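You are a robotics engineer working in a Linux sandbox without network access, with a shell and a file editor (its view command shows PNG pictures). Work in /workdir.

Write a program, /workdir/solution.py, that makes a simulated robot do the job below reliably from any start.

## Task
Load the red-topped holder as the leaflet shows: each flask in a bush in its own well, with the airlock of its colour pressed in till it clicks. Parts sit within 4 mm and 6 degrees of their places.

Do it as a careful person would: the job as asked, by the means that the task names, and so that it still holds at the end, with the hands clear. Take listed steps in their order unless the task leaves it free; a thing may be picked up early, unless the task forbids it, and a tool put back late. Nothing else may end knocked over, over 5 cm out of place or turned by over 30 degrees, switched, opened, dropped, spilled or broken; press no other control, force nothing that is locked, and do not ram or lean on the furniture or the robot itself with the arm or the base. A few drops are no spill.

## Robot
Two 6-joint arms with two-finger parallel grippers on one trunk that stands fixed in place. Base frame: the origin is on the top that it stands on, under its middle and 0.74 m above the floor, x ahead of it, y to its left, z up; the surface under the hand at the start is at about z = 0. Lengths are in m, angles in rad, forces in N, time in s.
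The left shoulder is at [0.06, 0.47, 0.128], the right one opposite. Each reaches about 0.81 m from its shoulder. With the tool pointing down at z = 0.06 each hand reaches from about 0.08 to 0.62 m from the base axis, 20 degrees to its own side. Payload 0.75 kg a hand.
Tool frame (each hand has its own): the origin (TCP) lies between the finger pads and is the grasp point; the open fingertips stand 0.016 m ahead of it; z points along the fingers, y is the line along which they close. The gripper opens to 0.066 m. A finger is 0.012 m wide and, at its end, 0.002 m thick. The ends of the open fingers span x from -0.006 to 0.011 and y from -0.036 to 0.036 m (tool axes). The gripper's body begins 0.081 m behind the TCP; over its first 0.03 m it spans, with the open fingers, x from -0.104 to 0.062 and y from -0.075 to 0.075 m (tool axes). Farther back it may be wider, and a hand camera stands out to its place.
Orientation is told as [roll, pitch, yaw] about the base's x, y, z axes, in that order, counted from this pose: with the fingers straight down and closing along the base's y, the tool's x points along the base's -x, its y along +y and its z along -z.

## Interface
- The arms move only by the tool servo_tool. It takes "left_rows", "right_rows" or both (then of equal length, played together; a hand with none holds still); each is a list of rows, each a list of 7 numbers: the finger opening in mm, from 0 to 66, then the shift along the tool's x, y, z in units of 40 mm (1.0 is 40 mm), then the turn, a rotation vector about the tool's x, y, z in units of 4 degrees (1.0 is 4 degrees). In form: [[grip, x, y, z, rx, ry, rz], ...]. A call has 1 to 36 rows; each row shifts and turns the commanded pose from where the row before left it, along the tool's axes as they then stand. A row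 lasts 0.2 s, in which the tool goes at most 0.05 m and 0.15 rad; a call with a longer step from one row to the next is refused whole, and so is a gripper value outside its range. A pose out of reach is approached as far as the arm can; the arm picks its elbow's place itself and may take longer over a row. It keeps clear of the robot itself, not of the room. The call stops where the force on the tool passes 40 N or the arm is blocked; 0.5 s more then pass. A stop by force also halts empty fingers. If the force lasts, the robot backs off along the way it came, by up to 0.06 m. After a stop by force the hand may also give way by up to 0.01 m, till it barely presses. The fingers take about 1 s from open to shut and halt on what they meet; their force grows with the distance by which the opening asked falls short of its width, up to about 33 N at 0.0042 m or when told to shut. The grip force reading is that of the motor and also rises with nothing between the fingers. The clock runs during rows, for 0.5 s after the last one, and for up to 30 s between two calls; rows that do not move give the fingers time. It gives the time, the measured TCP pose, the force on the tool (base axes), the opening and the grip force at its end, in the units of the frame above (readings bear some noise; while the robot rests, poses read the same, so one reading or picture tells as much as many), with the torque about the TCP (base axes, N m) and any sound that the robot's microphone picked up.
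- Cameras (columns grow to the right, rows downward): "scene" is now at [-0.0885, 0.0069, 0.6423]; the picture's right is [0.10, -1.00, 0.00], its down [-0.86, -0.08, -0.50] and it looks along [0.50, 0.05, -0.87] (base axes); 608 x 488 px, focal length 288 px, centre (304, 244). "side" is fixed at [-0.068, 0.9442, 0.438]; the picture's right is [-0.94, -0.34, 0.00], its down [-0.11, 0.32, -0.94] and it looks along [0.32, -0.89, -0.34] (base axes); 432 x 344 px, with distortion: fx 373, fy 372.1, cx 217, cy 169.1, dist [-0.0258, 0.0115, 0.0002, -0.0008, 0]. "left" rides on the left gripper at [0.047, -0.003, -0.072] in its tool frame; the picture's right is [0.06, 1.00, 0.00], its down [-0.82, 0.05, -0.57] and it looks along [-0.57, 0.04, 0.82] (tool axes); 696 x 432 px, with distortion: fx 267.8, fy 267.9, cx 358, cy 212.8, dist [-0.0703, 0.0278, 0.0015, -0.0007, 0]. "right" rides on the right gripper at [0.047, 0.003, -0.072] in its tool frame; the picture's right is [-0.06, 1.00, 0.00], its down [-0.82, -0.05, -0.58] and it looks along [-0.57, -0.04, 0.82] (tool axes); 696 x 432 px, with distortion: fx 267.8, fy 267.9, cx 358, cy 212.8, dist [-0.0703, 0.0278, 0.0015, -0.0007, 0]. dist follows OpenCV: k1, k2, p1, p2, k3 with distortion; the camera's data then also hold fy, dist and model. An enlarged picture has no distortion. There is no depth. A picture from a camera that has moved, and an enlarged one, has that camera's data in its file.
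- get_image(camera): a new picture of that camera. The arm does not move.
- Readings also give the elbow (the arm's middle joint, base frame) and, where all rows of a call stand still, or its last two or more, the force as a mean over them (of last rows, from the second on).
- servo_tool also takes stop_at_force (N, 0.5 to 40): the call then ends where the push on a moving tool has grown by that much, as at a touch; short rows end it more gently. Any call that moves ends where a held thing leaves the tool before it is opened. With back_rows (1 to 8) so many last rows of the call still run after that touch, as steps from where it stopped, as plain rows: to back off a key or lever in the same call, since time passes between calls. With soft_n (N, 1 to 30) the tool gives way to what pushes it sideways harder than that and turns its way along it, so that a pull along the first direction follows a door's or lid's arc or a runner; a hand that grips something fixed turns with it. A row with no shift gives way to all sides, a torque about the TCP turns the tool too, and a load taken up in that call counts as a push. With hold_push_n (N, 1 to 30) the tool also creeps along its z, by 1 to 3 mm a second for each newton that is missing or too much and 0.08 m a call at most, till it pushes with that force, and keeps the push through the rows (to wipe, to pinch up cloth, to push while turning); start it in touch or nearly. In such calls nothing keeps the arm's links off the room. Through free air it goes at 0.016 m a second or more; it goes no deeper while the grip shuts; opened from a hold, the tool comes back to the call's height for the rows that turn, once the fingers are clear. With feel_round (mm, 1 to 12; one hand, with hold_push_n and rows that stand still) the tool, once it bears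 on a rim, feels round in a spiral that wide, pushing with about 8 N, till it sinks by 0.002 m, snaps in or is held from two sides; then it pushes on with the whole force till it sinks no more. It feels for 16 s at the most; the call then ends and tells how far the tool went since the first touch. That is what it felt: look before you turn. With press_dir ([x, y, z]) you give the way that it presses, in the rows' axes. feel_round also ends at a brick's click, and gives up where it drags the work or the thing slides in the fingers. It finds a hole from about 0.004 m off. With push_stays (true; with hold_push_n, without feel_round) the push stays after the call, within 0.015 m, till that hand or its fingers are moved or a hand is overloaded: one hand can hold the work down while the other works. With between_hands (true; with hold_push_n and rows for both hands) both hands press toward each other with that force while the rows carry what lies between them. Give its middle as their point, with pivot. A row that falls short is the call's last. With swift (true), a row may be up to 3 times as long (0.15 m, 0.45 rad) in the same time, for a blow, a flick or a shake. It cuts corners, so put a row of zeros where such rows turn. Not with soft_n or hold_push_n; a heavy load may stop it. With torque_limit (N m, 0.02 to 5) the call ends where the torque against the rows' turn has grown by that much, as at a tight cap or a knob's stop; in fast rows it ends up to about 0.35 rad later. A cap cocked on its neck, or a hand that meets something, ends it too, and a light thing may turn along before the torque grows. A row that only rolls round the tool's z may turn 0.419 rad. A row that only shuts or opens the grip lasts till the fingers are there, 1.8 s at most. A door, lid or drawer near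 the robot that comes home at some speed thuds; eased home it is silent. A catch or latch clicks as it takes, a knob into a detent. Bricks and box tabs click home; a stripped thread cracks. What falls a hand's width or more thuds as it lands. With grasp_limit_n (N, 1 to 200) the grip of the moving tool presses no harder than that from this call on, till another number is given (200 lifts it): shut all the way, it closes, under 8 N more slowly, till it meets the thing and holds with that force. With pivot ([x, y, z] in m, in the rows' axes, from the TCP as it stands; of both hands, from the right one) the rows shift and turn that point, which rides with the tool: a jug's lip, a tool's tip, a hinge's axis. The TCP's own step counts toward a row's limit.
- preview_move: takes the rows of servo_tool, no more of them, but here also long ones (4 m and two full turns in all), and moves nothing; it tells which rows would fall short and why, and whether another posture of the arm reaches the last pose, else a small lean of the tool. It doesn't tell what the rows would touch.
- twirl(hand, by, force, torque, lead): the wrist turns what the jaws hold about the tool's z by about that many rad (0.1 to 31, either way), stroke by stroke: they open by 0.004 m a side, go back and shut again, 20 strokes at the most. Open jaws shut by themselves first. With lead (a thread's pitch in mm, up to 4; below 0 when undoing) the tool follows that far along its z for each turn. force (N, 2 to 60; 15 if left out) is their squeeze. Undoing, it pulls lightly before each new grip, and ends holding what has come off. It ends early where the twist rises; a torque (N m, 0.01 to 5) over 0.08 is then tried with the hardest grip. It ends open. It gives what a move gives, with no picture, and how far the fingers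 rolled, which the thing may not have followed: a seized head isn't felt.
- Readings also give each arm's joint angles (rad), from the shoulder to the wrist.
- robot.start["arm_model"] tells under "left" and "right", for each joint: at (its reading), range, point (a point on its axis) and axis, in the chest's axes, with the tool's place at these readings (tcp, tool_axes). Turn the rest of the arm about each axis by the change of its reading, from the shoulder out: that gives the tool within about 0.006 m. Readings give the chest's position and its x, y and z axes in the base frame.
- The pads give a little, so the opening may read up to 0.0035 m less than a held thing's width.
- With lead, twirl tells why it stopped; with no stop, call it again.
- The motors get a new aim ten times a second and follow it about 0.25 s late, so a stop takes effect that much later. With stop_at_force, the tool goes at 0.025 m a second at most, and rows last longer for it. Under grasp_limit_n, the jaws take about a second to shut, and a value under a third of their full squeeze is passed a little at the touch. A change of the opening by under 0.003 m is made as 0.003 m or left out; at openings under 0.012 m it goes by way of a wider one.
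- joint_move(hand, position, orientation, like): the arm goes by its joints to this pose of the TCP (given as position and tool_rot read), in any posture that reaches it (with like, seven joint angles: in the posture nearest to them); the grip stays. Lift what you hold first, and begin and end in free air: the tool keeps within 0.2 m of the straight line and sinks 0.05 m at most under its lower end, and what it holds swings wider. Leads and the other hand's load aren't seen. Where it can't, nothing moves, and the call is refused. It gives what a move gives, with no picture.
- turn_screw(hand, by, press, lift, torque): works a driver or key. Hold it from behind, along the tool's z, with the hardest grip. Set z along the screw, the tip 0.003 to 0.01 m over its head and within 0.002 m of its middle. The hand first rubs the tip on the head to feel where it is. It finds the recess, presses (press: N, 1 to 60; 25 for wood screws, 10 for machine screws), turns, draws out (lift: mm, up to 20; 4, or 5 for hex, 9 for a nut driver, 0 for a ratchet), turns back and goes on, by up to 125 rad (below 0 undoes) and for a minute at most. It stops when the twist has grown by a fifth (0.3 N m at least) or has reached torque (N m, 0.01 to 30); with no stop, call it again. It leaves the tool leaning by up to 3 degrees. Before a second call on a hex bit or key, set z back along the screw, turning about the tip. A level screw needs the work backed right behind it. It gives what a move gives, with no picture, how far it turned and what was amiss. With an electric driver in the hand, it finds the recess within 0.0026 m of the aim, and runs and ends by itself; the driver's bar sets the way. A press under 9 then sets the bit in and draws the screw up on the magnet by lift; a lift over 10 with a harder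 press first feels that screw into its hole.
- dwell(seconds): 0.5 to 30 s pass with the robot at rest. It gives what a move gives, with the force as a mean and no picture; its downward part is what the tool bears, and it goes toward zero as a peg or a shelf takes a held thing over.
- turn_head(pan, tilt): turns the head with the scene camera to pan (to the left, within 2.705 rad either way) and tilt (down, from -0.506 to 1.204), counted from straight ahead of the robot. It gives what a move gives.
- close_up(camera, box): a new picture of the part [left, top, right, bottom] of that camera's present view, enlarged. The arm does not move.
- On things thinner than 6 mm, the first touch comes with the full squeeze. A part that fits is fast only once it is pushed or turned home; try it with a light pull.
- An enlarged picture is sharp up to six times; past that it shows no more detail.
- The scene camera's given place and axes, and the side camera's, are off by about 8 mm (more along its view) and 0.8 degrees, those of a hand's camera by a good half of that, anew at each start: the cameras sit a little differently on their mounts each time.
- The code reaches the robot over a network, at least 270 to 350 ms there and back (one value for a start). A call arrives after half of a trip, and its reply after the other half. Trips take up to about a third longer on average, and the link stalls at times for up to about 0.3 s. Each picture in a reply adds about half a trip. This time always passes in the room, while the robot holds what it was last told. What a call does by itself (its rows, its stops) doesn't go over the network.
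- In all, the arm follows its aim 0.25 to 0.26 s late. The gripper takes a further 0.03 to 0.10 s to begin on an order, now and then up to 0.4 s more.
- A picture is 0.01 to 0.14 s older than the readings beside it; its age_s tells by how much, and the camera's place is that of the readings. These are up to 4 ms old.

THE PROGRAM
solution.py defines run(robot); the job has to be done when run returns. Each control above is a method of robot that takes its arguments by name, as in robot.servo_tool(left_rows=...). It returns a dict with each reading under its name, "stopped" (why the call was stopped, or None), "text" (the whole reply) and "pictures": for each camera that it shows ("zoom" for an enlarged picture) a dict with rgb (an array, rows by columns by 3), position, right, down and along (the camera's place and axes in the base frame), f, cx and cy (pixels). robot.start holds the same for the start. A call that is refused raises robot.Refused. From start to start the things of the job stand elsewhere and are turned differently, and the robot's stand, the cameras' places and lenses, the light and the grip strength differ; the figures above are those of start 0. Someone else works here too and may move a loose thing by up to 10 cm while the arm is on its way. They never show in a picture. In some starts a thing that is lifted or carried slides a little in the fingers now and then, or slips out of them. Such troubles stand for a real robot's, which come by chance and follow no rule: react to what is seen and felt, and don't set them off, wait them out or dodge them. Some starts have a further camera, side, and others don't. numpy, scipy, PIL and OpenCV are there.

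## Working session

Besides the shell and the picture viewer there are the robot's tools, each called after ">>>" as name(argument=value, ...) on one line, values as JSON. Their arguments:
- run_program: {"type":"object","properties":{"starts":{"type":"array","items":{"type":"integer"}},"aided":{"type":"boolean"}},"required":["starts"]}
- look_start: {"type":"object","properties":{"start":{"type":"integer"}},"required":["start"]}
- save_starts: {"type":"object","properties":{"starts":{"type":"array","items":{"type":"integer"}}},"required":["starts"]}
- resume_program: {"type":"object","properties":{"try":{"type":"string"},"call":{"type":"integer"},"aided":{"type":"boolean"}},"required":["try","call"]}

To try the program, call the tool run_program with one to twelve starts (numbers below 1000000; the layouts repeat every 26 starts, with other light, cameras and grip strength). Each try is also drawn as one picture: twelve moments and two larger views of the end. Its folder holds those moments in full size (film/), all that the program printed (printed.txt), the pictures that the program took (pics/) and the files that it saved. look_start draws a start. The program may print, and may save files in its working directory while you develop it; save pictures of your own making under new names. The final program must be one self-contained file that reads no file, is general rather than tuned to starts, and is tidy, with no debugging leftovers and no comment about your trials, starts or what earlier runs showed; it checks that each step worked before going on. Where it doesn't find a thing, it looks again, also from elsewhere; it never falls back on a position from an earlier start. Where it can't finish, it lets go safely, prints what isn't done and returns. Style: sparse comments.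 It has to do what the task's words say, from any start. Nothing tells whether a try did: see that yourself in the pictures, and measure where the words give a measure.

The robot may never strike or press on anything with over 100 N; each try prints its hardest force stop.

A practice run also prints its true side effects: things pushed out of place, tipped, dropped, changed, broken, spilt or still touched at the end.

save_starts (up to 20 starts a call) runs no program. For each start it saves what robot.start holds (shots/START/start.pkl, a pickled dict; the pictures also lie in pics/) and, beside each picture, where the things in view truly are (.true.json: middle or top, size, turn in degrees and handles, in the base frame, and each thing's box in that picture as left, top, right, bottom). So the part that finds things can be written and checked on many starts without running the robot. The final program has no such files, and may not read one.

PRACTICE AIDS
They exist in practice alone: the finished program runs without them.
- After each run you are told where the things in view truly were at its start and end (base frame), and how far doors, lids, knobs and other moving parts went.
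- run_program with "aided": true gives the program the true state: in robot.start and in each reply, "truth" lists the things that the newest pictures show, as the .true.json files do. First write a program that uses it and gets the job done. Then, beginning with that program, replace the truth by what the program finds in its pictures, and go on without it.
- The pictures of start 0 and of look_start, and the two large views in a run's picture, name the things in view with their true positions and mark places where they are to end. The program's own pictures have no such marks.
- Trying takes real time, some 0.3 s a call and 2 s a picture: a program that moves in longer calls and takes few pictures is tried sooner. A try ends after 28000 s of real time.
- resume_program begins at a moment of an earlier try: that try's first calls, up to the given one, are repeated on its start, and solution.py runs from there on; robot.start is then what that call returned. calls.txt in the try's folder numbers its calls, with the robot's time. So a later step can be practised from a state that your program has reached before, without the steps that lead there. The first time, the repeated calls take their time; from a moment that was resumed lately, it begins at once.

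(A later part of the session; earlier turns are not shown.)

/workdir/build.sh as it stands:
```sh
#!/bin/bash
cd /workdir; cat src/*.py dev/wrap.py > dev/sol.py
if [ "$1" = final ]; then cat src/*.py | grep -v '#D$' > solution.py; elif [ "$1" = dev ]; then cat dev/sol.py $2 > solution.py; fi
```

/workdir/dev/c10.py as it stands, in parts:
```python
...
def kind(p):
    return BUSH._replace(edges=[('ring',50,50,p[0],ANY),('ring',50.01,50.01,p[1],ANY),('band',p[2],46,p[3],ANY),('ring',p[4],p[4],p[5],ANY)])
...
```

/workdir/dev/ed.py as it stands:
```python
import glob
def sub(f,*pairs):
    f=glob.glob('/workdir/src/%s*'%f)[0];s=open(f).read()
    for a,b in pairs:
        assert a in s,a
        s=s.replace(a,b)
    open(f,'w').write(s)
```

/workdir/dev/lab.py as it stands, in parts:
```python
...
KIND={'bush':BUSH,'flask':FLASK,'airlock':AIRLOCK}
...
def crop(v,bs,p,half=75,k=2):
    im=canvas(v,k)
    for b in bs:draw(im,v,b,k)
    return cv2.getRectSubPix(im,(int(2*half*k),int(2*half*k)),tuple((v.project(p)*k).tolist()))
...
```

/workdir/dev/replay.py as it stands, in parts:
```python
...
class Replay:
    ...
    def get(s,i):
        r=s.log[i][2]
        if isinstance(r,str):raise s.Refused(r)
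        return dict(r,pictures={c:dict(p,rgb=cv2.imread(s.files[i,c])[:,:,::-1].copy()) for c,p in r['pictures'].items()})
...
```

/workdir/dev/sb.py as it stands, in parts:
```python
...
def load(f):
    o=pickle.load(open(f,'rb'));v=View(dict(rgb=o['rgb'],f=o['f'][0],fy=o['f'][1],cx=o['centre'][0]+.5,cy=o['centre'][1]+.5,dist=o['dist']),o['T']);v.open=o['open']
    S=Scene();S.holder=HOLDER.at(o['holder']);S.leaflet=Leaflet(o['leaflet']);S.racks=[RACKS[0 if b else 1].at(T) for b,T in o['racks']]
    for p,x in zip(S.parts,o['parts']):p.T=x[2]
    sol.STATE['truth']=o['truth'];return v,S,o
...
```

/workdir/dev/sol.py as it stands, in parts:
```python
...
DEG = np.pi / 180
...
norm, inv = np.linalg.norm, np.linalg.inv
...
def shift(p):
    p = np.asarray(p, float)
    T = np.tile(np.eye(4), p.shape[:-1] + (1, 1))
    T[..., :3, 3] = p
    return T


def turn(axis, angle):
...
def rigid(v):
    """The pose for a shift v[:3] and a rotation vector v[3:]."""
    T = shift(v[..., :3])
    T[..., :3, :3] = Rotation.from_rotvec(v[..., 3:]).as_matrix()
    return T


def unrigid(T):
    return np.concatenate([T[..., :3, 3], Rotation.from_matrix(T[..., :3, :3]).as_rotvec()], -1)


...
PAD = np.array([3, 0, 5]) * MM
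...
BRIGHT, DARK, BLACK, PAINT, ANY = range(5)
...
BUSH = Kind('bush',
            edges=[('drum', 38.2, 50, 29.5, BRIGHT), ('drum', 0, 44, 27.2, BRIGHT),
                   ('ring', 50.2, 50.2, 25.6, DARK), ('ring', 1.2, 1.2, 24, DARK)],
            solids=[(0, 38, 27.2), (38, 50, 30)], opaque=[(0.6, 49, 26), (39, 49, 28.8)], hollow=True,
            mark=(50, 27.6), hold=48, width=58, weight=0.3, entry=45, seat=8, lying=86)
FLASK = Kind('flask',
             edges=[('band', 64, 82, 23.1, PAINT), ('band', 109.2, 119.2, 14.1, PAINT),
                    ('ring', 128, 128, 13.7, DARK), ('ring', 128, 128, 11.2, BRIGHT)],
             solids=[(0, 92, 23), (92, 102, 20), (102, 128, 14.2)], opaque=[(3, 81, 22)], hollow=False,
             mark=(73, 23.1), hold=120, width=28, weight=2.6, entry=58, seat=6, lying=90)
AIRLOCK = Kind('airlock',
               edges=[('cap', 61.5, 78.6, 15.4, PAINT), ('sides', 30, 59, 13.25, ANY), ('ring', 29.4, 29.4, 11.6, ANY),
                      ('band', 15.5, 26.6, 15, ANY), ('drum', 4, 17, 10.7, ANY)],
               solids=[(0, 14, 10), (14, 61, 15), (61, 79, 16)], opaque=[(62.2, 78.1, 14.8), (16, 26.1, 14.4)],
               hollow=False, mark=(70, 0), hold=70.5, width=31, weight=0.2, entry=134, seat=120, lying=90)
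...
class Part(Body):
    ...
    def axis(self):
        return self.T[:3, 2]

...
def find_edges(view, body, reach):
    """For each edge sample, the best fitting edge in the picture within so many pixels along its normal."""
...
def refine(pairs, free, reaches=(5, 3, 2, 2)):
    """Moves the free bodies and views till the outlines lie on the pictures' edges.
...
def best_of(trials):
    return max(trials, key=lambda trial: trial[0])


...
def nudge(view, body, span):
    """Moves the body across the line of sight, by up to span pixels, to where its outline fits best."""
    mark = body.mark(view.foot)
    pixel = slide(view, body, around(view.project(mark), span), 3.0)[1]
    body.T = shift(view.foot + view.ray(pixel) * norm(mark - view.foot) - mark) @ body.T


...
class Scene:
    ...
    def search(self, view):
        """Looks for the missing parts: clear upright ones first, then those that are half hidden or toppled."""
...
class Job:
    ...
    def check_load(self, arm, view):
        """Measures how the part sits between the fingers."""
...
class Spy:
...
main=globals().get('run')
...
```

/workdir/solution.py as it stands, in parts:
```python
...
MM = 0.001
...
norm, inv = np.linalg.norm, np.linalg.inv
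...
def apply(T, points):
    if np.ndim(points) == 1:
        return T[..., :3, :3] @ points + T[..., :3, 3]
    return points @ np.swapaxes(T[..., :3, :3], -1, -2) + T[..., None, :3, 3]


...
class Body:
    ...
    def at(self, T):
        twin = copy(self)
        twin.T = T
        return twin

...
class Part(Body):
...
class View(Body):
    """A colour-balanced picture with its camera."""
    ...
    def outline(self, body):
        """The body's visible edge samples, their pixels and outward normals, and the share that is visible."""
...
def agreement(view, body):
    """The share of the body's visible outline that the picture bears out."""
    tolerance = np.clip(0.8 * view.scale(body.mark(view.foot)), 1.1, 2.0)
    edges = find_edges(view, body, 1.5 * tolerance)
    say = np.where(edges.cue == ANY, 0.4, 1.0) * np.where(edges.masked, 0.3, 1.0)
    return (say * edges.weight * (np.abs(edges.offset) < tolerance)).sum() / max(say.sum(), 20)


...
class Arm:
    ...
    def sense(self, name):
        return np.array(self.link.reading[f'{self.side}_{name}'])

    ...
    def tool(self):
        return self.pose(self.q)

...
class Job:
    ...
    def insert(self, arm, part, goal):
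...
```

```bash
cd /workdir/dev; cat > l1.py <<'E'
# collect all check_load situations from runs
import sys,glob,pickle,io,contextlib,importlib.util,os
import numpy as np,cv2
sys.path.insert(0,'/workdir/dev')
import replay as RP
os.makedirs('/workdir/tmp/loads',exist_ok=True)
for run in sys.argv[1:]:
    spec=importlib.util.spec_from_file_location('old',f'/workdir/runs/{run}/solution.py');old=importlib.util.module_from_spec(spec);spec.loader.exec_module(old)
    out=[];orig=old.Job.check_load
    def cl(J,arm,v):
        o=dict(run=run,n=len(old.LOG)-1,rgb=np.clip(v.rgb+.5,0,255).astype(np.uint8),T=v.T,f=v.f,centre=v.centre,dist=v.dist,open=v.open,tool=arm.tool,prior=arm.load.T,kind=arm.load.kind.name,colour=arm.load.colour,truth=old.STATE.get('truth'),width=arm.sense('gripper_width'))
        orig(J,arm,v);o['post']=arm.load.T;out.append(o)
    old.Job.check_load=cl
    R=RP.Replay(run)
    with contextlib.redirect_stdout(io.StringIO()):
        try:old.main(old.Spy(R))
        except (RP.End,old.GiveUp) as e:pass
    print(run,R.i,len(R.log),len(out),flush=True)
    pickle.dump(out,open(f'/workdir/tmp/loads/{run}.pkl','wb'))
E
cat > lb.py <<'E'
from lab import *
class A:
    loaded=True
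    def __init__(s,o):s.tool=o['tool'];s.load=Part(KIND[o['kind']],o['colour'],o['prior'],getattr(sol,'HELD_'+o['kind'].upper(),None))
    held=property(lambda s:s.load.at(s.tool@s.load.T))
def view(o):
    v=View(dict(rgb=o['rgb'],f=o['f'][0],fy=o['f'][1],cx=o['centre'][0]+.5,cy=o['centre'][1]+.5,dist=o['dist']),o['T']);v.open=o['open'];return v
def loads(pat='*'):return [o for f in sorted(glob.glob(f'/workdir/tmp/loads/{pat}.pkl')) for o in pickle.load(open(f,'rb'))]
E
(timeout 1500 python l1.py $(cd ../runs; ls -d 015*) > ../tmp/l1a.txt 2>&1 &); timeout 300 python l1.py 020_start434 017_start226; (timeout 1500 python l1.py 020_start428 $(cd ../runs; ls -d 017* | grep -v 226) > ../tmp/l1b.txt 2>&1 &)
cat > l2.py <<'E'
from lb import *
ims=[]
L=loads('020_start434');o0=[o for o in L if o['n']==363][0]
for o in [o for o in L if o['n'] in(363,365)]:
    v=view(o);a=A(o)
    for T in (o0['prior'],o0['post']):
        p=a.load.at(a.tool@T);print(agreement(v,p),len(v.outline(p)[1]),apply(inv(p.T),v.foot)/MM);ims.append(crop(v,[p],apply(a.tool@o0['prior'],55*MM*Z),100,3)[:,120:480])
cv2.imwrite('/workdir/tmp/v.png',np.hstack(ims))
E
python l2.py
```

```text
020_start434 459 460 34
017_start226 391 392 28
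0.1778272848242229 129 [ -6.83  66.87 129.72]
0.8888888888888888 33 [ -2.5   16.07 154.46]
0.291076543972577 129 [ -6.83  66.87 129.72]
0.9638554216867471 33 [ -2.5   16.07 154.46]
```

View /workdir/tmp/v.png

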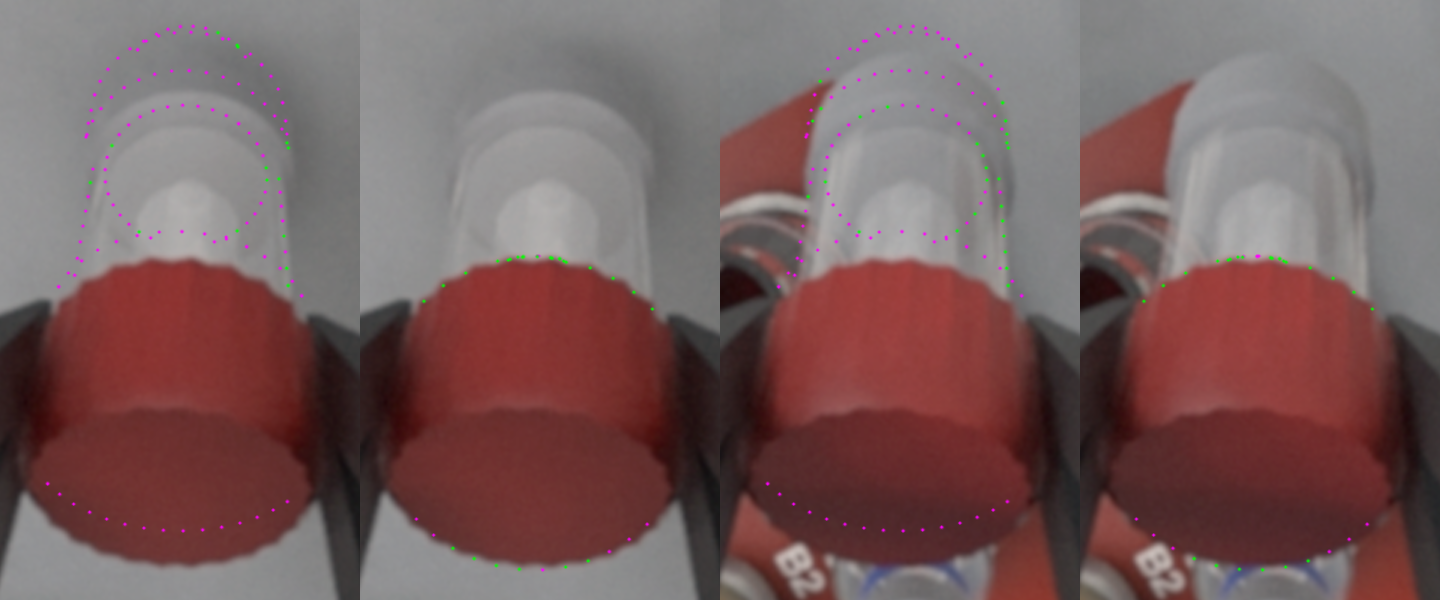

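```bash
cd /workdir/dev; sleep 420; cat ../tmp/l1a.txt ../tmp/l1b.txt | tr '\n' ';'; python - <<'E'
import re,glob,numpy as np
from collections import defaultdict
D=defaultdict(list)
for d in glob.glob('/workdir/runs/01[357]*')+glob.glob('/workdir/runs/020*'):
    for l in open(d+'/printed.txt'):
        if '===' in l:name=re.search('bush|flask|airlock',l)[0]
        m=re.match(r'\[.*?\] (in|home|press) ?\d* \[(.*?)\].*\[(.*?)\]',l)
        if m:D[name,m[1]].append([float(m[2].split()[2]),float(m[3].split()[2])])
print()
for k,v in sorted(D.items()):
    v=np.array(v);print(k,len(v),'z',np.sort(v[:,0])[[0,1,2,6,7,len(v)//2,-4,-3,-2,-1]],'F',np.sort(v[:,1])[[0,len(v)//2,-3,-2,-1]])
E
ls ../runs/019_start434/film | tail -3
```

```text
015_start11 353 354 26;015_start12 358 359 22;015_start15 377 378 27;015_start19 374 375 28;015_start2 359 360 26;015_start21 974 975 34;015_start24 358 359 26;015_start25 361 362 26;020_start428 371 372 26;017_start209 375 376 28;017_start212 399 400 28;017_start215 368 369 26;017_start218 396 397 28;017_start220 382 383 28;017_start222 409 410 29;017_start228 366 367 27;017_start229 394 395 29;017_start230 397 398 29;
('airlock', 'in') 142 z [3.7 4.5 4.5 4.7 4.7 6.1 8.4 8.5 8.6 8.8] F [-1.1  2.   3.1  3.1  3.3]
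('airlock', 'press') 222 z [-36.6 -34.  -32.3  -1.2  -1.1   0.8   2.5   2.6   2.7   2.7] F [ 1.8 12.8 21.4 22.3 22.7]
('bush', 'home') 144 z [2.6 2.6 2.9 3.2 3.3 4.6 6.2 6.2 6.8 7.6] F [ 0.   1.8 10.9 11.  11.1]
('bush', 'in') 144 z [25.2 27.5 27.5 27.6 28.  29.3 30.9 31.2 31.3 31.6] F [-0.5  1.7  2.8  3.   3.1]
('flask', 'home') 144 z [-0.5 -0.4 -0.4 -0.3 -0.3  0.3  2.9  3.3  3.6  3.8] F [-1.1  0.7  9.   9.1 12. ]
('flask', 'in') 146 z [40.7 41.3 41.6 42.2 42.4 44.8 47.5 47.6 48.2 48.2] F [-2.3  0.3  1.8  1.8  2. ]
09_451s.png
10_590s.png
11_727s.png
```

```bash
cd /workdir/dev; cat > p4.py <<'E'
from ed import sub
sub('20',
("""# Outlines that suit the hand's camera: a bush in the fingers' shade, and a flask from above.
HELD_BUSH = [('ring', 50, 50, 28.8, ANY), ('ring', 50, 50, 25.9, ANY),
             ('band', 2.4, 46, 27.4, ANY), ('ring', -0.3, -0.3, 24.3, ANY)]
""","""# Outlines that suit the hand's camera: parts between the fingers, and a flask from above.
HELD = {'bush': [('ring', 50, 50, 28.8, ANY), ('ring', 50, 50, 25.9, ANY),
                 ('band', 2.4, 46, 27.4, ANY), ('ring', -0.3, -0.3, 24.3, ANY)],
        'flask': FLASK.edges,
        'airlock': AIRLOCK.edges + [('ring', 78.6, 78.6, 15.4, ANY)]}
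"""))
sub('30',("""def agreement(view, body):
    \"\"\"The share of the body's visible outline that the picture bears out.\"\"\"""","""def agreement(view, body, least=20):
    \"\"\"The share of the body's visible outline, taken as at least so many samples, that the picture bears out.\"\"\""""),
("max(say.sum(), 20)","max(say.sum(), least)"))
sub('70',("HELD_BUSH if part.kind is BUSH else None","HELD[part.kind.name]"),
("agreement(view, found) - surprise","agreement(view, found, 50) - surprise"))
E
python p4.py; ../build.sh; sed -i "s/getattr(sol,'HELD_'+o\['kind'\].upper(),None)/sol.HELD[o['kind']]/" lb.py
cat > l3.py <<'E'
from lb import *
kind=sys.argv[1];noise=float(sys.argv[2]);rng=np.random.default_rng(1)
Q=[];sol.trace=lambda *a:Q.append(a[2])
R=[];L=[o for o in loads() if o['kind']==kind][::int(sys.argv[3]) if len(sys.argv)>3 else 1]
for o in L:
    v=view(o);a=A(o);sol.STATE['truth']=None
    if noise:a.load.T=shift(PAD)@rigid(noise*rng.normal(size=6)*[4*MM,0,4*MM,.005,.1,.005])@shift(-PAD)@a.load.T
    t=time.process_time();Job.check_load(None,a,v);old=a.load.at(o['post']);c=v.outline(a.held)[0]
    e=np.full(3,np.nan)
    if o['truth']:
        tt=[t for t in o['truth'] if kind in t['name']]
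        if tt:e=a.tool[:3,:3].T@min((a.held.middle-t['centre'] for t in tt),key=norm)/MM
    R.append([Q[-1],norm(old.foot-a.load.foot)/MM,np.where(c.cue==ANY,.4,1).sum(),*e,*(a.load.foot-old.foot)/MM,time.process_time()-t])
    if R[-1][1]>2.5 or Q[-1]<.6:print(o['run'],o['n'],o['colour'],np.array(R[-1][:6]))
R=np.array(R);print(len(R));print(np.nanpercentile(R,[0,5,50,95,100],axis=0))
E
timeout 280 python l3.py airlock 0; timeout 280 python l3.py bush 0 3
```

```text
015_start21 911 green [ 0.73  2.7  69.8   4.13 -0.71 -1.72]
015_start21 913 green [ 0.68  2.54 71.2   0.97 -0.25 -0.34]
020_start434 363 red [ 0.69 35.3  74.2  -3.45  0.07  1.44]
020_start434 365 red [ 0.67 43.52 77.8   1.76 -0.75 -1.06]
020_start434 367 red [ 0.68 28.42 69.2  -6.1  -0.34  2.46]
020_start434 377 red [ 0.7  12.85 57.2  -3.33 -0.56 -0.16]
221
[[ 0.67  0.01 57.2  -6.1  -1.71 -3.51 -0.53 -1.22 -1.61  0.01]
 [ 0.73  0.02 69.   -1.51 -1.05 -2.81 -0.07 -0.07 -0.07  0.01]
 [ 0.85  0.05 76.6  -0.06  0.22 -0.77 -0.01 -0.   -0.01  0.02]
 [ 0.92  0.42 82.2   1.75  1.44  1.34  0.09  0.07  0.07  0.15]
 [ 0.96 43.52 88.    4.13  2.12  3.17 43.48  2.95  8.25  0.46]]
55
[[ 0.69  0.   46.   -2.88 -1.58 -1.46 -0.01 -0.01 -0.01  0.01]
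 [ 0.73  0.   54.68 -2.32 -1.06 -1.39 -0.   -0.   -0.01  0.01]
 [ 0.84  0.   68.8  -1.16  0.11 -0.35 -0.    0.   -0.    0.1 ]
 [ 0.94  0.01 70.52 -0.18  2.02  1.46  0.01  0.    0.    0.12]
 [ 0.95  0.01 71.2   0.12  2.13  1.58  0.01  0.01  0.    0.43]]
```

```bash
cd /workdir/dev; cat > l4.py <<'E'
from lb import *
ims=[]
for run,ns in (('020_start434',(363,365,367)),('017_start226',(375,377))):
  L=loads(run);o0=[o for o in L if o['n']==ns[0]][0]
  for o in [o for o in L if o['n'] in ns]:
    v=view(o);a=A(o);pads=a.tool@shift(PAD);T0=a.tool@o0['prior'];res=[]
    for sw in range(-14,15,2):
        f=a.load.at(pads@turn('y',sw*DEG)@inv(pads)@T0);nudge(v,f,30)
        for turns,reaches in (((0.3,0.1,0.3),(9,6,4)),((1,3,1),(3,2,2))):
            refine([(v,f)],{f:(pads,np.r_[6*MM,2*MM,6*MM,np.radians(turns)])},reaches)
        d=unrigid(inv(pads)@f.T@inv(T0)@pads);res.append((agreement(v,f,50),f,sw,d))
    print(o['n'],' '.join('%d>%.1f:%.2f'%(sw,d[4]/DEG,q) for q,f,sw,d in res),best_of(res)[3]/MM)
    if o['n'] in(363,365):
        for k in (best_of(res),res[7]):ims.append(crop(v,[k[1]],apply(T0,55*MM*Z),100,3)[:,120:480])
cv2.imwrite('/workdir/tmp/v.png',np.hstack(ims))
E
python l4.py
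```

```text
363 -14>-12.7:0.70 -12>-12.8:0.70 -10>-8.3:0.67 -8>-6.9:0.76 -6>-6.8:0.77 -4>-2.3:0.65 -2>-0.5:0.68 0>-0.7:0.69 2>2.5:0.66 4>2.8:0.63 6>3.9:0.63 8>5.6:0.51 10>5.8:0.47 12>8.6:0.43 14>8.6:0.43 [  -1.97   -0.14   -2.43  -29.92 -119.31    7.59]
365 -14>-12.6:0.71 -12>-12.5:0.73 -10>-8.9:0.71 -8>-8.8:0.73 -6>-7.1:0.65 -4>-0.8:0.74 -2>-0.7:0.74 0>-0.7:0.74 2>2.4:0.71 4>2.4:0.71 6>2.5:0.70 8>5.6:0.59 10>6.0:0.53 12>9.6:0.39 14>12.6:0.41 [ -1.42  -0.02  -4.38 -13.2  -12.69   4.07]
367 -14>-12.9:0.72 -12>-12.8:0.71 -10>-10.1:0.62 -8>-7.9:0.62 -6>-7.6:0.60 -4>-0.7:0.64 -2>-0.7:0.64 0>-0.6:0.64 2>2.5:0.60 4>2.6:0.64 6>2.6:0.63 8>6.3:0.38 10>6.5:0.38 12>10.8:0.30 14>13.6:0.33 [  -2.06   -0.16   -1.98    0.46 -225.98   -0.17]
375 -14>-12.7:0.78 -12>-12.0:0.76 -10>-7.0:0.76 -8>-6.2:0.78 -6>-6.1:0.79 -4>-6.1:0.80 -2>-1.6:0.70 0>-0.2:0.76 2>0.1:0.76 4>3.5:0.69 6>5.3:0.61 8>6.2:0.64 10>7.7:0.54 12>10.6:0.46 14>12.1:0.43 [   0.28    0.19    0.42    4.44 -105.6    -1.18]
377 -14>-12.8:0.70 -12>-12.5:0.57 -10>-12.0:0.56 -8>-5.7:0.64 -6>-1.7:0.91 -4>-1.0:0.93 -2>-1.0:0.93 0>1.1:0.66 2>2.2:0.75 4>4.9:0.75 6>6.1:0.76 8>6.7:0.75 10>10.3:0.55 12>12.4:0.65 14>12.6:0.64 [  1.69   0.02   3.32   1.13 -17.84  -0.53]
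```

View /workdir/tmp/v.png

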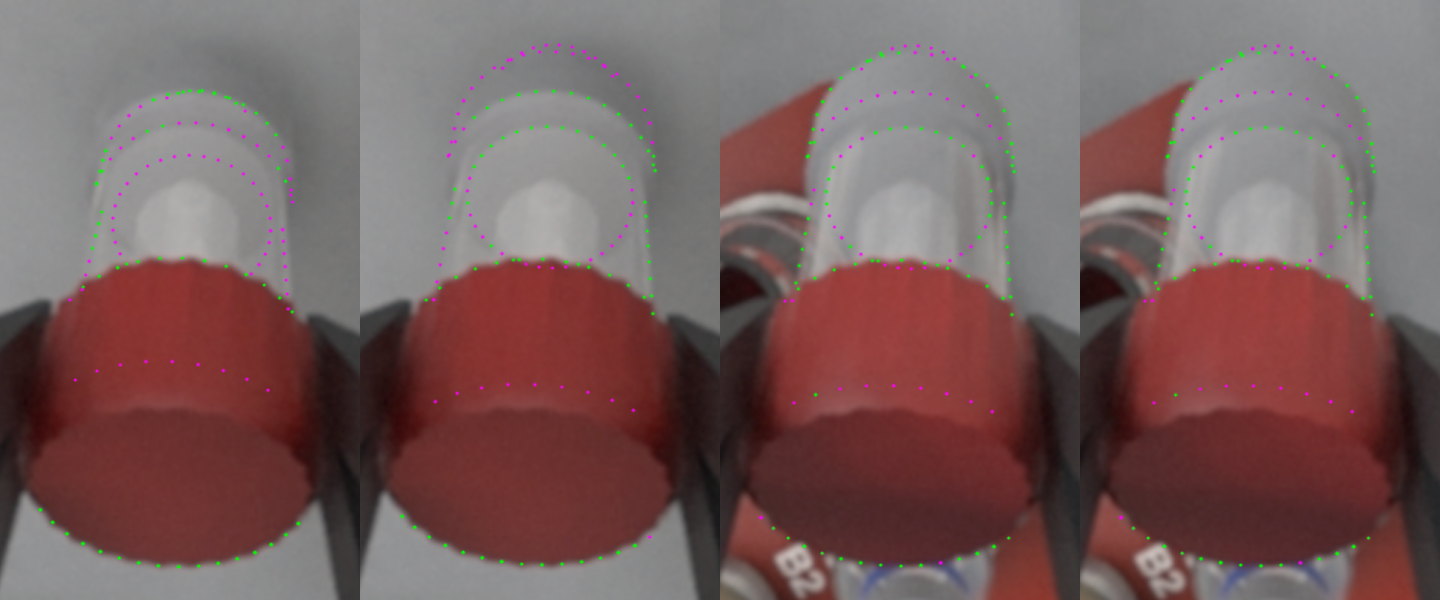

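```bash
cd /workdir/dev; cat > l5.py <<'E'
from lb import *
L=[o for o in loads() if o['kind']=='airlock']
print([t['size'] for o in L if o['truth'] for t in o['truth'] if 'airlock' in t['name']][:1],len(L))
S=[]
for o in L:
    v=view(o);p=Part(AIRLOCK,o['colour'],o['tool']@o['post']);e=apply(inv(p.T),v.foot)/MM
    S.append((np.degrees(np.arctan2(e[2]-79,norm(e[:2]))),agreement(v,p),v,p))
print(np.percentile([s[0] for s in S],[0,5,25,50,75,95,100]))
S=sorted([s for s in S if s[1]>.9],key=lambda s:s[0]);ims=[]
for k in np.linspace(0,len(S)-4,5).astype(int):
    el,q,v,p=S[k];p.forms=HELD['airlock'];print(el,q);ims.append(crop(v,[p],apply(p.T,55*MM*Z),110,2.6)[:,140:432])
cv2.imwrite('/workdir/tmp/v.png',np.hstack(ims))
E
python l5.py
```

```text
[[0.032, 0.032, 0.079]] 245
[-53.22  -5.01  31.68  37.27  40.37  48.04  78.32]
29.175718143430636 0.9105989590964535
36.47577818938959 0.9022632390700251
38.219329611393164 0.9165347346112867
40.480543055550825 0.9338497618834178
48.01722681617439 0.9153078704664153
```

View /workdir/tmp/v.png

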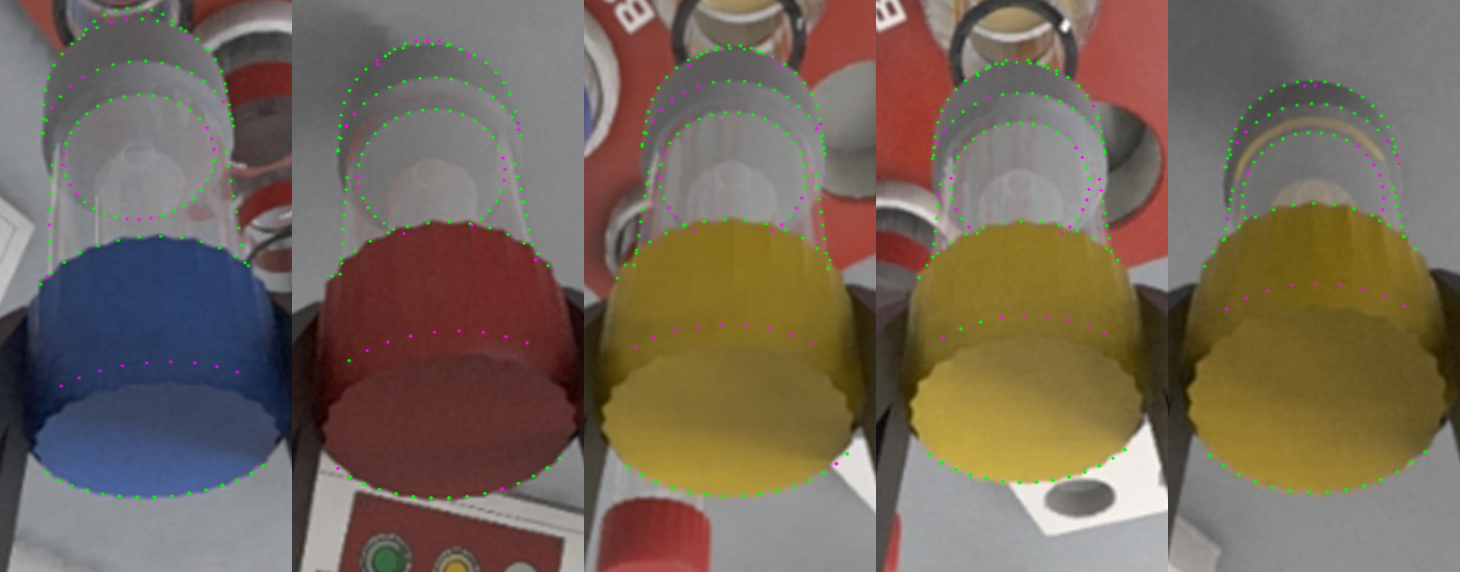

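```bash
cd /workdir/dev; cat > l6.py <<'E'
from lb import *
S=[]
for o in [o for o in loads() if o['kind']=='airlock']:
    v=view(o);p=Part(AIRLOCK,o['colour'],o['tool']@o['post'])
    if agreement(v,p)>.86:S.append((v,p))
S=S[::3];print(len(S))
def score(form):
    t=n=0
    for v,p in S:
        p.forms=[form];e=find_edges(v,p,3);t+=(e.weight*np.exp(-.5*(e.offset/.9)**2)).sum();n+=len(e.weight)
    return t/max(n,1),n/len(S)
R=sorted(((*score(('ring',z,z,r,ANY)),z,r) for z in np.arange(78.5,81.6,.4) for r in np.arange(12.8,15.3,.3)),reverse=True);print(np.array(R[:4]))
R=sorted(((*score(('ring',z,z,r,BRIGHT)),z,r) for z in np.arange(26,44,1.) for r in np.arange(4.5,8.6,.5)),reverse=True);print(np.array(R[:4]))
R=sorted(((*score(('band',z,70,r,BRIGHT)),z,r) for z in np.arange(26,44,1.) for r in np.arange(4.5,8.6,.5)),reverse=True);print(np.array(R[:4]))
for f in AIRLOCK.edges:print(f,score(f))
E
timeout 500 python l6.py
```

```text
64
[[ 0.71 27.03 80.1  13.7 ]
 [ 0.69 26.89 79.7  13.7 ]
 [ 0.64 25.97 79.7  14.  ]
 [ 0.62 25.03 79.3  14.6 ]]
[[ 0.66 21.31 36.    7.  ]
 [ 0.61 22.59 35.    6.5 ]
 [ 0.58 22.2  35.    7.  ]
 [ 0.48 23.58 34.    6.5 ]]
[[ 0.69 18.53 36.    7.  ]
 [ 0.67 18.84 35.    6.5 ]
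 [ 0.58 19.64 34.    6.5 ]
 [ 0.55 18.98 35.    7.  ]]
('cap', 61.5, 78.6, 15.4, 3) (np.float64(0.8619038329411073), 28.4375)
('sides', 30, 59, 13.25, 4) (np.float64(0.6888277140909235), 14.625)
('ring', 29.4, 29.4, 11.6, 4) (np.float64(0.6805160137881398), 29.3125)
('band', 15.5, 26.6, 15, 4) (np.float64(0.8062472430925985), 40.375)
('drum', 4, 17, 10.7, 4) (np.float64(0.48340222900002877), 8.53125)
```

```bash
cd /workdir/dev; python - <<'E'
from ed import sub
sub('20',("[('ring', 78.6, 78.6, 15.4, ANY)]","[('ring', 79.9, 79.9, 13.7, ANY), ('band', 35.7, 70, 6.9, BRIGHT)]"))
E
../build.sh; python l4.py | cut -c1-260; timeout 280 python l3.py airlock 0; timeout 280 python l3.py airlock 1 | tail -22
```

```text
363 -14>-12.8:0.58 -12>-12.8:0.58 -10>-9.9:0.49 -8>-6.8:0.67 -6>-6.8:0.66 -4>-1.1:0.78 -2>-0.7:0.77 0>-0.7:0.77 2>-0.7:0.77 4>1.3:0.66 6>1.9:0.69 8>2.8:0.67 10>4.0:0.67 12>4.9:0.64 14>8.8:0.31 [ -1.11   0.03  -4.39 -14.29 -19.65   4.23]
365 -14>-12.7:0.63 -12>-12.6:0.63 -10>-9.0:0.57 -8>-7.3:0.58 -6>-5.1:0.57 -4>-0.9:0.81 -2>-0.7:0.81 0>-0.7:0.81 2>-0.7:0.81 4>-0.7:0.81 6>-0.5:0.80 8>3.1:0.68 10>9.4:0.57 12>12.5:0.55 14>14.1:0.36 [ -1.45  -0.02  -4.22 -13.67 -12.16   4.01]
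367 -14>-13.0:0.63 -12>-12.9:0.60 -10>-8.0:0.55 -8>-7.7:0.55 -6>-5.9:0.54 -4>-0.7:0.75 -2>-0.7:0.75 0>-0.7:0.75 2>-0.6:0.75 4>-0.6:0.75 6>-0.6:0.74 8>1.2:0.64 10>7.0:0.55 12>12.3:0.52 14>13.5:0.50 [ -1.41   0.    -4.29 -16.71 -11.14   5.12]
375 -14>-12.3:0.62 -12>-12.0:0.62 -10>-6.1:0.72 -8>-6.0:0.69 -6>-5.9:0.70 -4>-4.9:0.67 -2>-0.1:0.81 0>-0.1:0.81 2>-0.1:0.81 4>2.2:0.68 6>5.4:0.69 8>7.1:0.66 10>8.2:0.68 12>9.0:0.45 14>12.9:0.32 [ 0.7   0.12 -1.18 32.89 -2.56 -9.75]
377 -14>-12.7:0.60 -12>-13.0:0.47 -10>-7.2:0.69 -8>-5.1:0.71 -6>-2.6:0.81 -4>-1.0:0.93 -2>-1.0:0.93 0>-1.0:0.93 2>1.9:0.62 4>4.6:0.59 6>6.3:0.61 8>6.8:0.61 10>12.1:0.61 12>12.4:0.63 14>12.9:0.65 [  1.71   0.03   3.11   1.78 -17.43  -0.53]
015_start21 322 green [  0.56   0.3  104.8    1.86  -0.19  -3.35]
015_start21 328 green [  0.6    1.67 104.4    2.25   0.01  -2.97]
015_start21 911 green [  0.55   1.46 110.     2.21  -0.59  -0.86]
015_start47 319 green [  0.56   4.44 110.    -1.49  -0.6   -1.86]
017_start226 375 red [ 0.77  8.42 97.8    nan   nan   nan]
017_start229 331 green [  0.59   2.81 113.6     nan    nan    nan]
020_start434 363 red [ 0.75 42.72 98.6   0.5  -0.29 -1.14]
020_start434 365 red [ 0.74 43.53 99.4   1.75 -0.76 -0.89]
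020_start434 367 red [ 0.68 43.01 99.4   1.35  0.42 -1.18]
020_start434 377 red [ 0.67 21.84 74.    0.68  0.16 -0.63]
020_start434 396 red [ 0.49  2.29 91.6   0.21 -0.98  1.41]
020_start434 398 red [ 0.58  2.13 91.6   0.46  0.62  2.17]
261
[[  0.49   0.02  74.    -2.02  -1.7   -3.41  -1.65  -2.21  -3.41   0.01]
 [  0.64   0.04  85.6   -1.27  -1.01  -2.4   -0.14  -0.09  -0.47   0.02]
 [  0.87   0.16  97.8   -0.1    0.19  -0.94   0.03   0.     0.01   0.02]
 [  0.93   0.9  110.     1.69   1.48   0.61   0.65   0.13   0.35   0.47]
 [  0.98  43.53 118.8    3.24   1.91   2.77  43.48   2.21   5.56   0.54]]
015_start21 911 green [  0.55   1.44 110.     2.2   -0.59  -0.85]
015_start47 319 green [  0.55   2.68 112.8   -1.87  -0.78  -2.92]
015_start47 321 green [  0.63   4.1  109.6   -0.73  -0.31  -2.16]
015_start47 323 green [  0.68  10.2  116.4   -1.9    0.68   4.66]
017_start226 375 red [ 0.77  8.42 97.8    nan   nan   nan]
017_start226 377 red [ 0.7   3.74 91.6    nan   nan   nan]
017_start229 329 green [  0.6    0.55 113.2     nan    nan    nan]
017_start229 331 green [  0.54   8.86 114.4     nan    nan    nan]
017_start230 333 red [ 0.8   3.75 98.2    nan   nan   nan]
020_start428 355 red [ 0.58  4.61 93.4   1.23 -0.44 -5.47]
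020_start434 363 red [ 0.7  43.01 99.4   0.49 -0.28 -0.99]
020_start434 365 red [ 0.75 43.49 99.4   1.73 -0.76 -0.94]
020_start434 367 red [ 0.68 43.05 99.4   1.34  0.42 -1.15]
020_start434 377 red [  0.63  44.25  60.8  -24.38   1.59 -13.86]
020_start434 396 red [ 0.39  6.23 87.8   1.7  -0.64 -1.35]
020_start434 398 red [ 0.56  6.12 90.8   0.1   1.18  0.1 ]
261
[[  0.39   0.02  60.8  -24.38  -1.71 -13.86 -36.6   -2.17 -24.64   0.01]
 [  0.61   0.04  84.8   -1.38  -1.01  -2.6   -0.31  -0.1   -0.52   0.02]
 [  0.82   0.18  97.6   -0.11   0.25  -0.94   0.03  -0.     0.     0.12]
 [  0.89   3.75 110.     1.66   1.51   0.52   0.78   0.14   0.4    0.43]
 [  0.93  44.25 119.8    3.13   1.91   4.66  43.44   3.4    8.99   0.5 ]]
```

```bash
cd /workdir/dev; cat > l7.py <<'E'
from lb import *
kind=sys.argv[1];step=int(sys.argv[2]);rng=np.random.default_rng(1)
Q=[];sol.trace=lambda *a:Q.append(a[2]);sol.STATE['truth']=None
E=[];t=time.process_time()
for o in [o for o in loads() if o['kind']==kind][::step]:
    v=view(o);ref=A(o);Job.check_load(None,ref,v);q0=agreement(v,ref.held,50)
    a=A(o);a.load.T=shift(PAD)@rigid(rng.normal(size=6)*[4*MM,0,5*MM,.005,.1,.005])@shift(-PAD)@ref.load.T
    Job.check_load(None,a,v);e=norm(ref.load.foot-a.load.foot)/MM;E.append(e)
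    if e>2.5:print(o['run'][1:],o['n'],'tilt %.0f e %.1f q0 %.2f q %.2f'%(np.degrees(np.arccos(-ref.load.axis[2])),e,q0,agreement(v,a.held,50)),end=' | ')
E=np.array(E);print('\n',kind,len(E),(E>2.5).sum(),'cpu',(time.process_time()-t)/len(E))
E
(timeout 500 python l7.py airlock 1 > ../tmp/o1.txt &); timeout 250 python l7.py flask 2; timeout 250 python l7.py bush 2; sleep 20; cat ../tmp/o1.txt
```

```text
15_start21 149 tilt 17 e 7.4 q0 0.82 q 0.63 | 15_start64 220 tilt 35 e 10.0 q0 0.64 q 0.49 | 17_start220 166 tilt 17 e 12.6 q0 0.81 q 0.57 | 
 flask 102 3 cpu 0.23119132757843136
15_start15 147 tilt 17 e 3.1 q0 0.90 q 0.76 | 15_start19 77 tilt 17 e 3.7 q0 0.86 q 0.71 | 15_start19 100 tilt 9 e 5.3 q0 0.90 q 0.81 | 15_start19 123 tilt 0 e 4.9 q0 0.78 q 0.64 | 15_start2 78 tilt 8 e 7.2 q0 0.80 q 0.68 | 15_start2 127 tilt 3 e 7.1 q0 0.78 q 0.69 | 15_start21 81 tilt 8 e 3.2 q0 0.78 q 0.74 | 15_start21 105 tilt 0 e 3.7 q0 0.76 q 0.71 | 15_start24 78 tilt 8 e 5.7 q0 0.85 q 0.74 | 15_start24 129 tilt 8 e 2.7 q0 0.85 q 0.70 | 15_start25 89 tilt 9 e 8.3 q0 0.84 q 0.61 | 15_start6 104 tilt 9 e 7.6 q0 0.86 q 0.72 | 15_start6 127 tilt 8 e 2.7 q0 0.83 q 0.74 | 15_start64 101 tilt 8 e 2.5 q0 0.77 q 0.72 | 15_start9 89 tilt 8 e 11.0 q0 0.88 q 0.67 | 17_start212 162 tilt 9 e 8.0 q0 0.82 q 0.62 | 17_start215 108 tilt 9 e 3.7 q0 0.78 q 0.73 | 17_start220 118 tilt 8 e 5.3 q0 0.85 q 0.71 | 17_start220 142 tilt 8 e 57.6 q0 0.84 q 0.56 | 17_start222 142 tilt 0 e 2.8 q0 0.73 q 0.69 | 17_start226 152 tilt 8 e 3.3 q0 0.84 q 0.65 | 17_start229 77 tilt 8 e 3.2 q0 0.82 q 0.65 | 17_start229 129 tilt 8 e 3.5 q0 0.79 q 0.54 | 17_start230 103 tilt 30 e 9.1 q0 0.90 q 0.64 | 17_start230 107 tilt 30 e 5.8 q0 0.93 q 0.65 | 17_start230 156 tilt 8 e 2.6 q0 0.83 q 0.75 | 20_start434 128 tilt 0 e 27.2 q0 0.71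 q 0.59 | 
 bush 99 27 cpu 0.275329157010101
15_start21 326 tilt 146 e 8.4 q0 0.61 q 0.49 | 15_start47 321 tilt 140 e 3.7 q0 0.67 q 0.63 | 15_start47 323 tilt 141 e 7.8 q0 0.67 q 0.70 | 15_start47 325 tilt 141 e 3.7 q0 0.69 q 0.65 | 17_start218 285 tilt 16 e 28.2 q0 0.91 q 0.69 | 17_start218 382 tilt 17 e 4.4 q0 0.94 q 0.70 | 17_start229 331 tilt 135 e 6.2 q0 0.60 q 0.58 | 17_start230 333 tilt 17 e 4.0 q0 0.91 q 0.86 | 20_start428 355 tilt 16 e 3.7 q0 0.91 q 0.64 | 20_start434 398 tilt 89 e 6.0 q0 0.61 q 0.63 | 
 airlock 261 10 cpu 0.2652770139157088
```

```bash
cd /workdir; ls; md5sum solution.py; wc -l src/*; cat build.sh
```

```text
build.sh
dev
pics
runs
shots
solution.py
src
src_013
src_016
src_017
src_018
start0
tmp
d43efbe4eb7f36522dc52c86cd4a0df7  solution.py
  164 src/10_geometry.py
  297 src/20_shapes.py
  256 src/30_vision.py
  228 src/40_scene.py
  211 src/50_arm.py
  178 src/60_plan.py
  465 src/70_job.py
 1799 total
#!/bin/bash
cd /workdir; cat src/*.py dev/wrap.py > dev/sol.py
if [ "$1" = final ]; then cat src/*.py | grep -v '#D$' > solution.py; elif [ "$1" = dev ]; then cat dev/sol.py $2 > solution.py; fi
```

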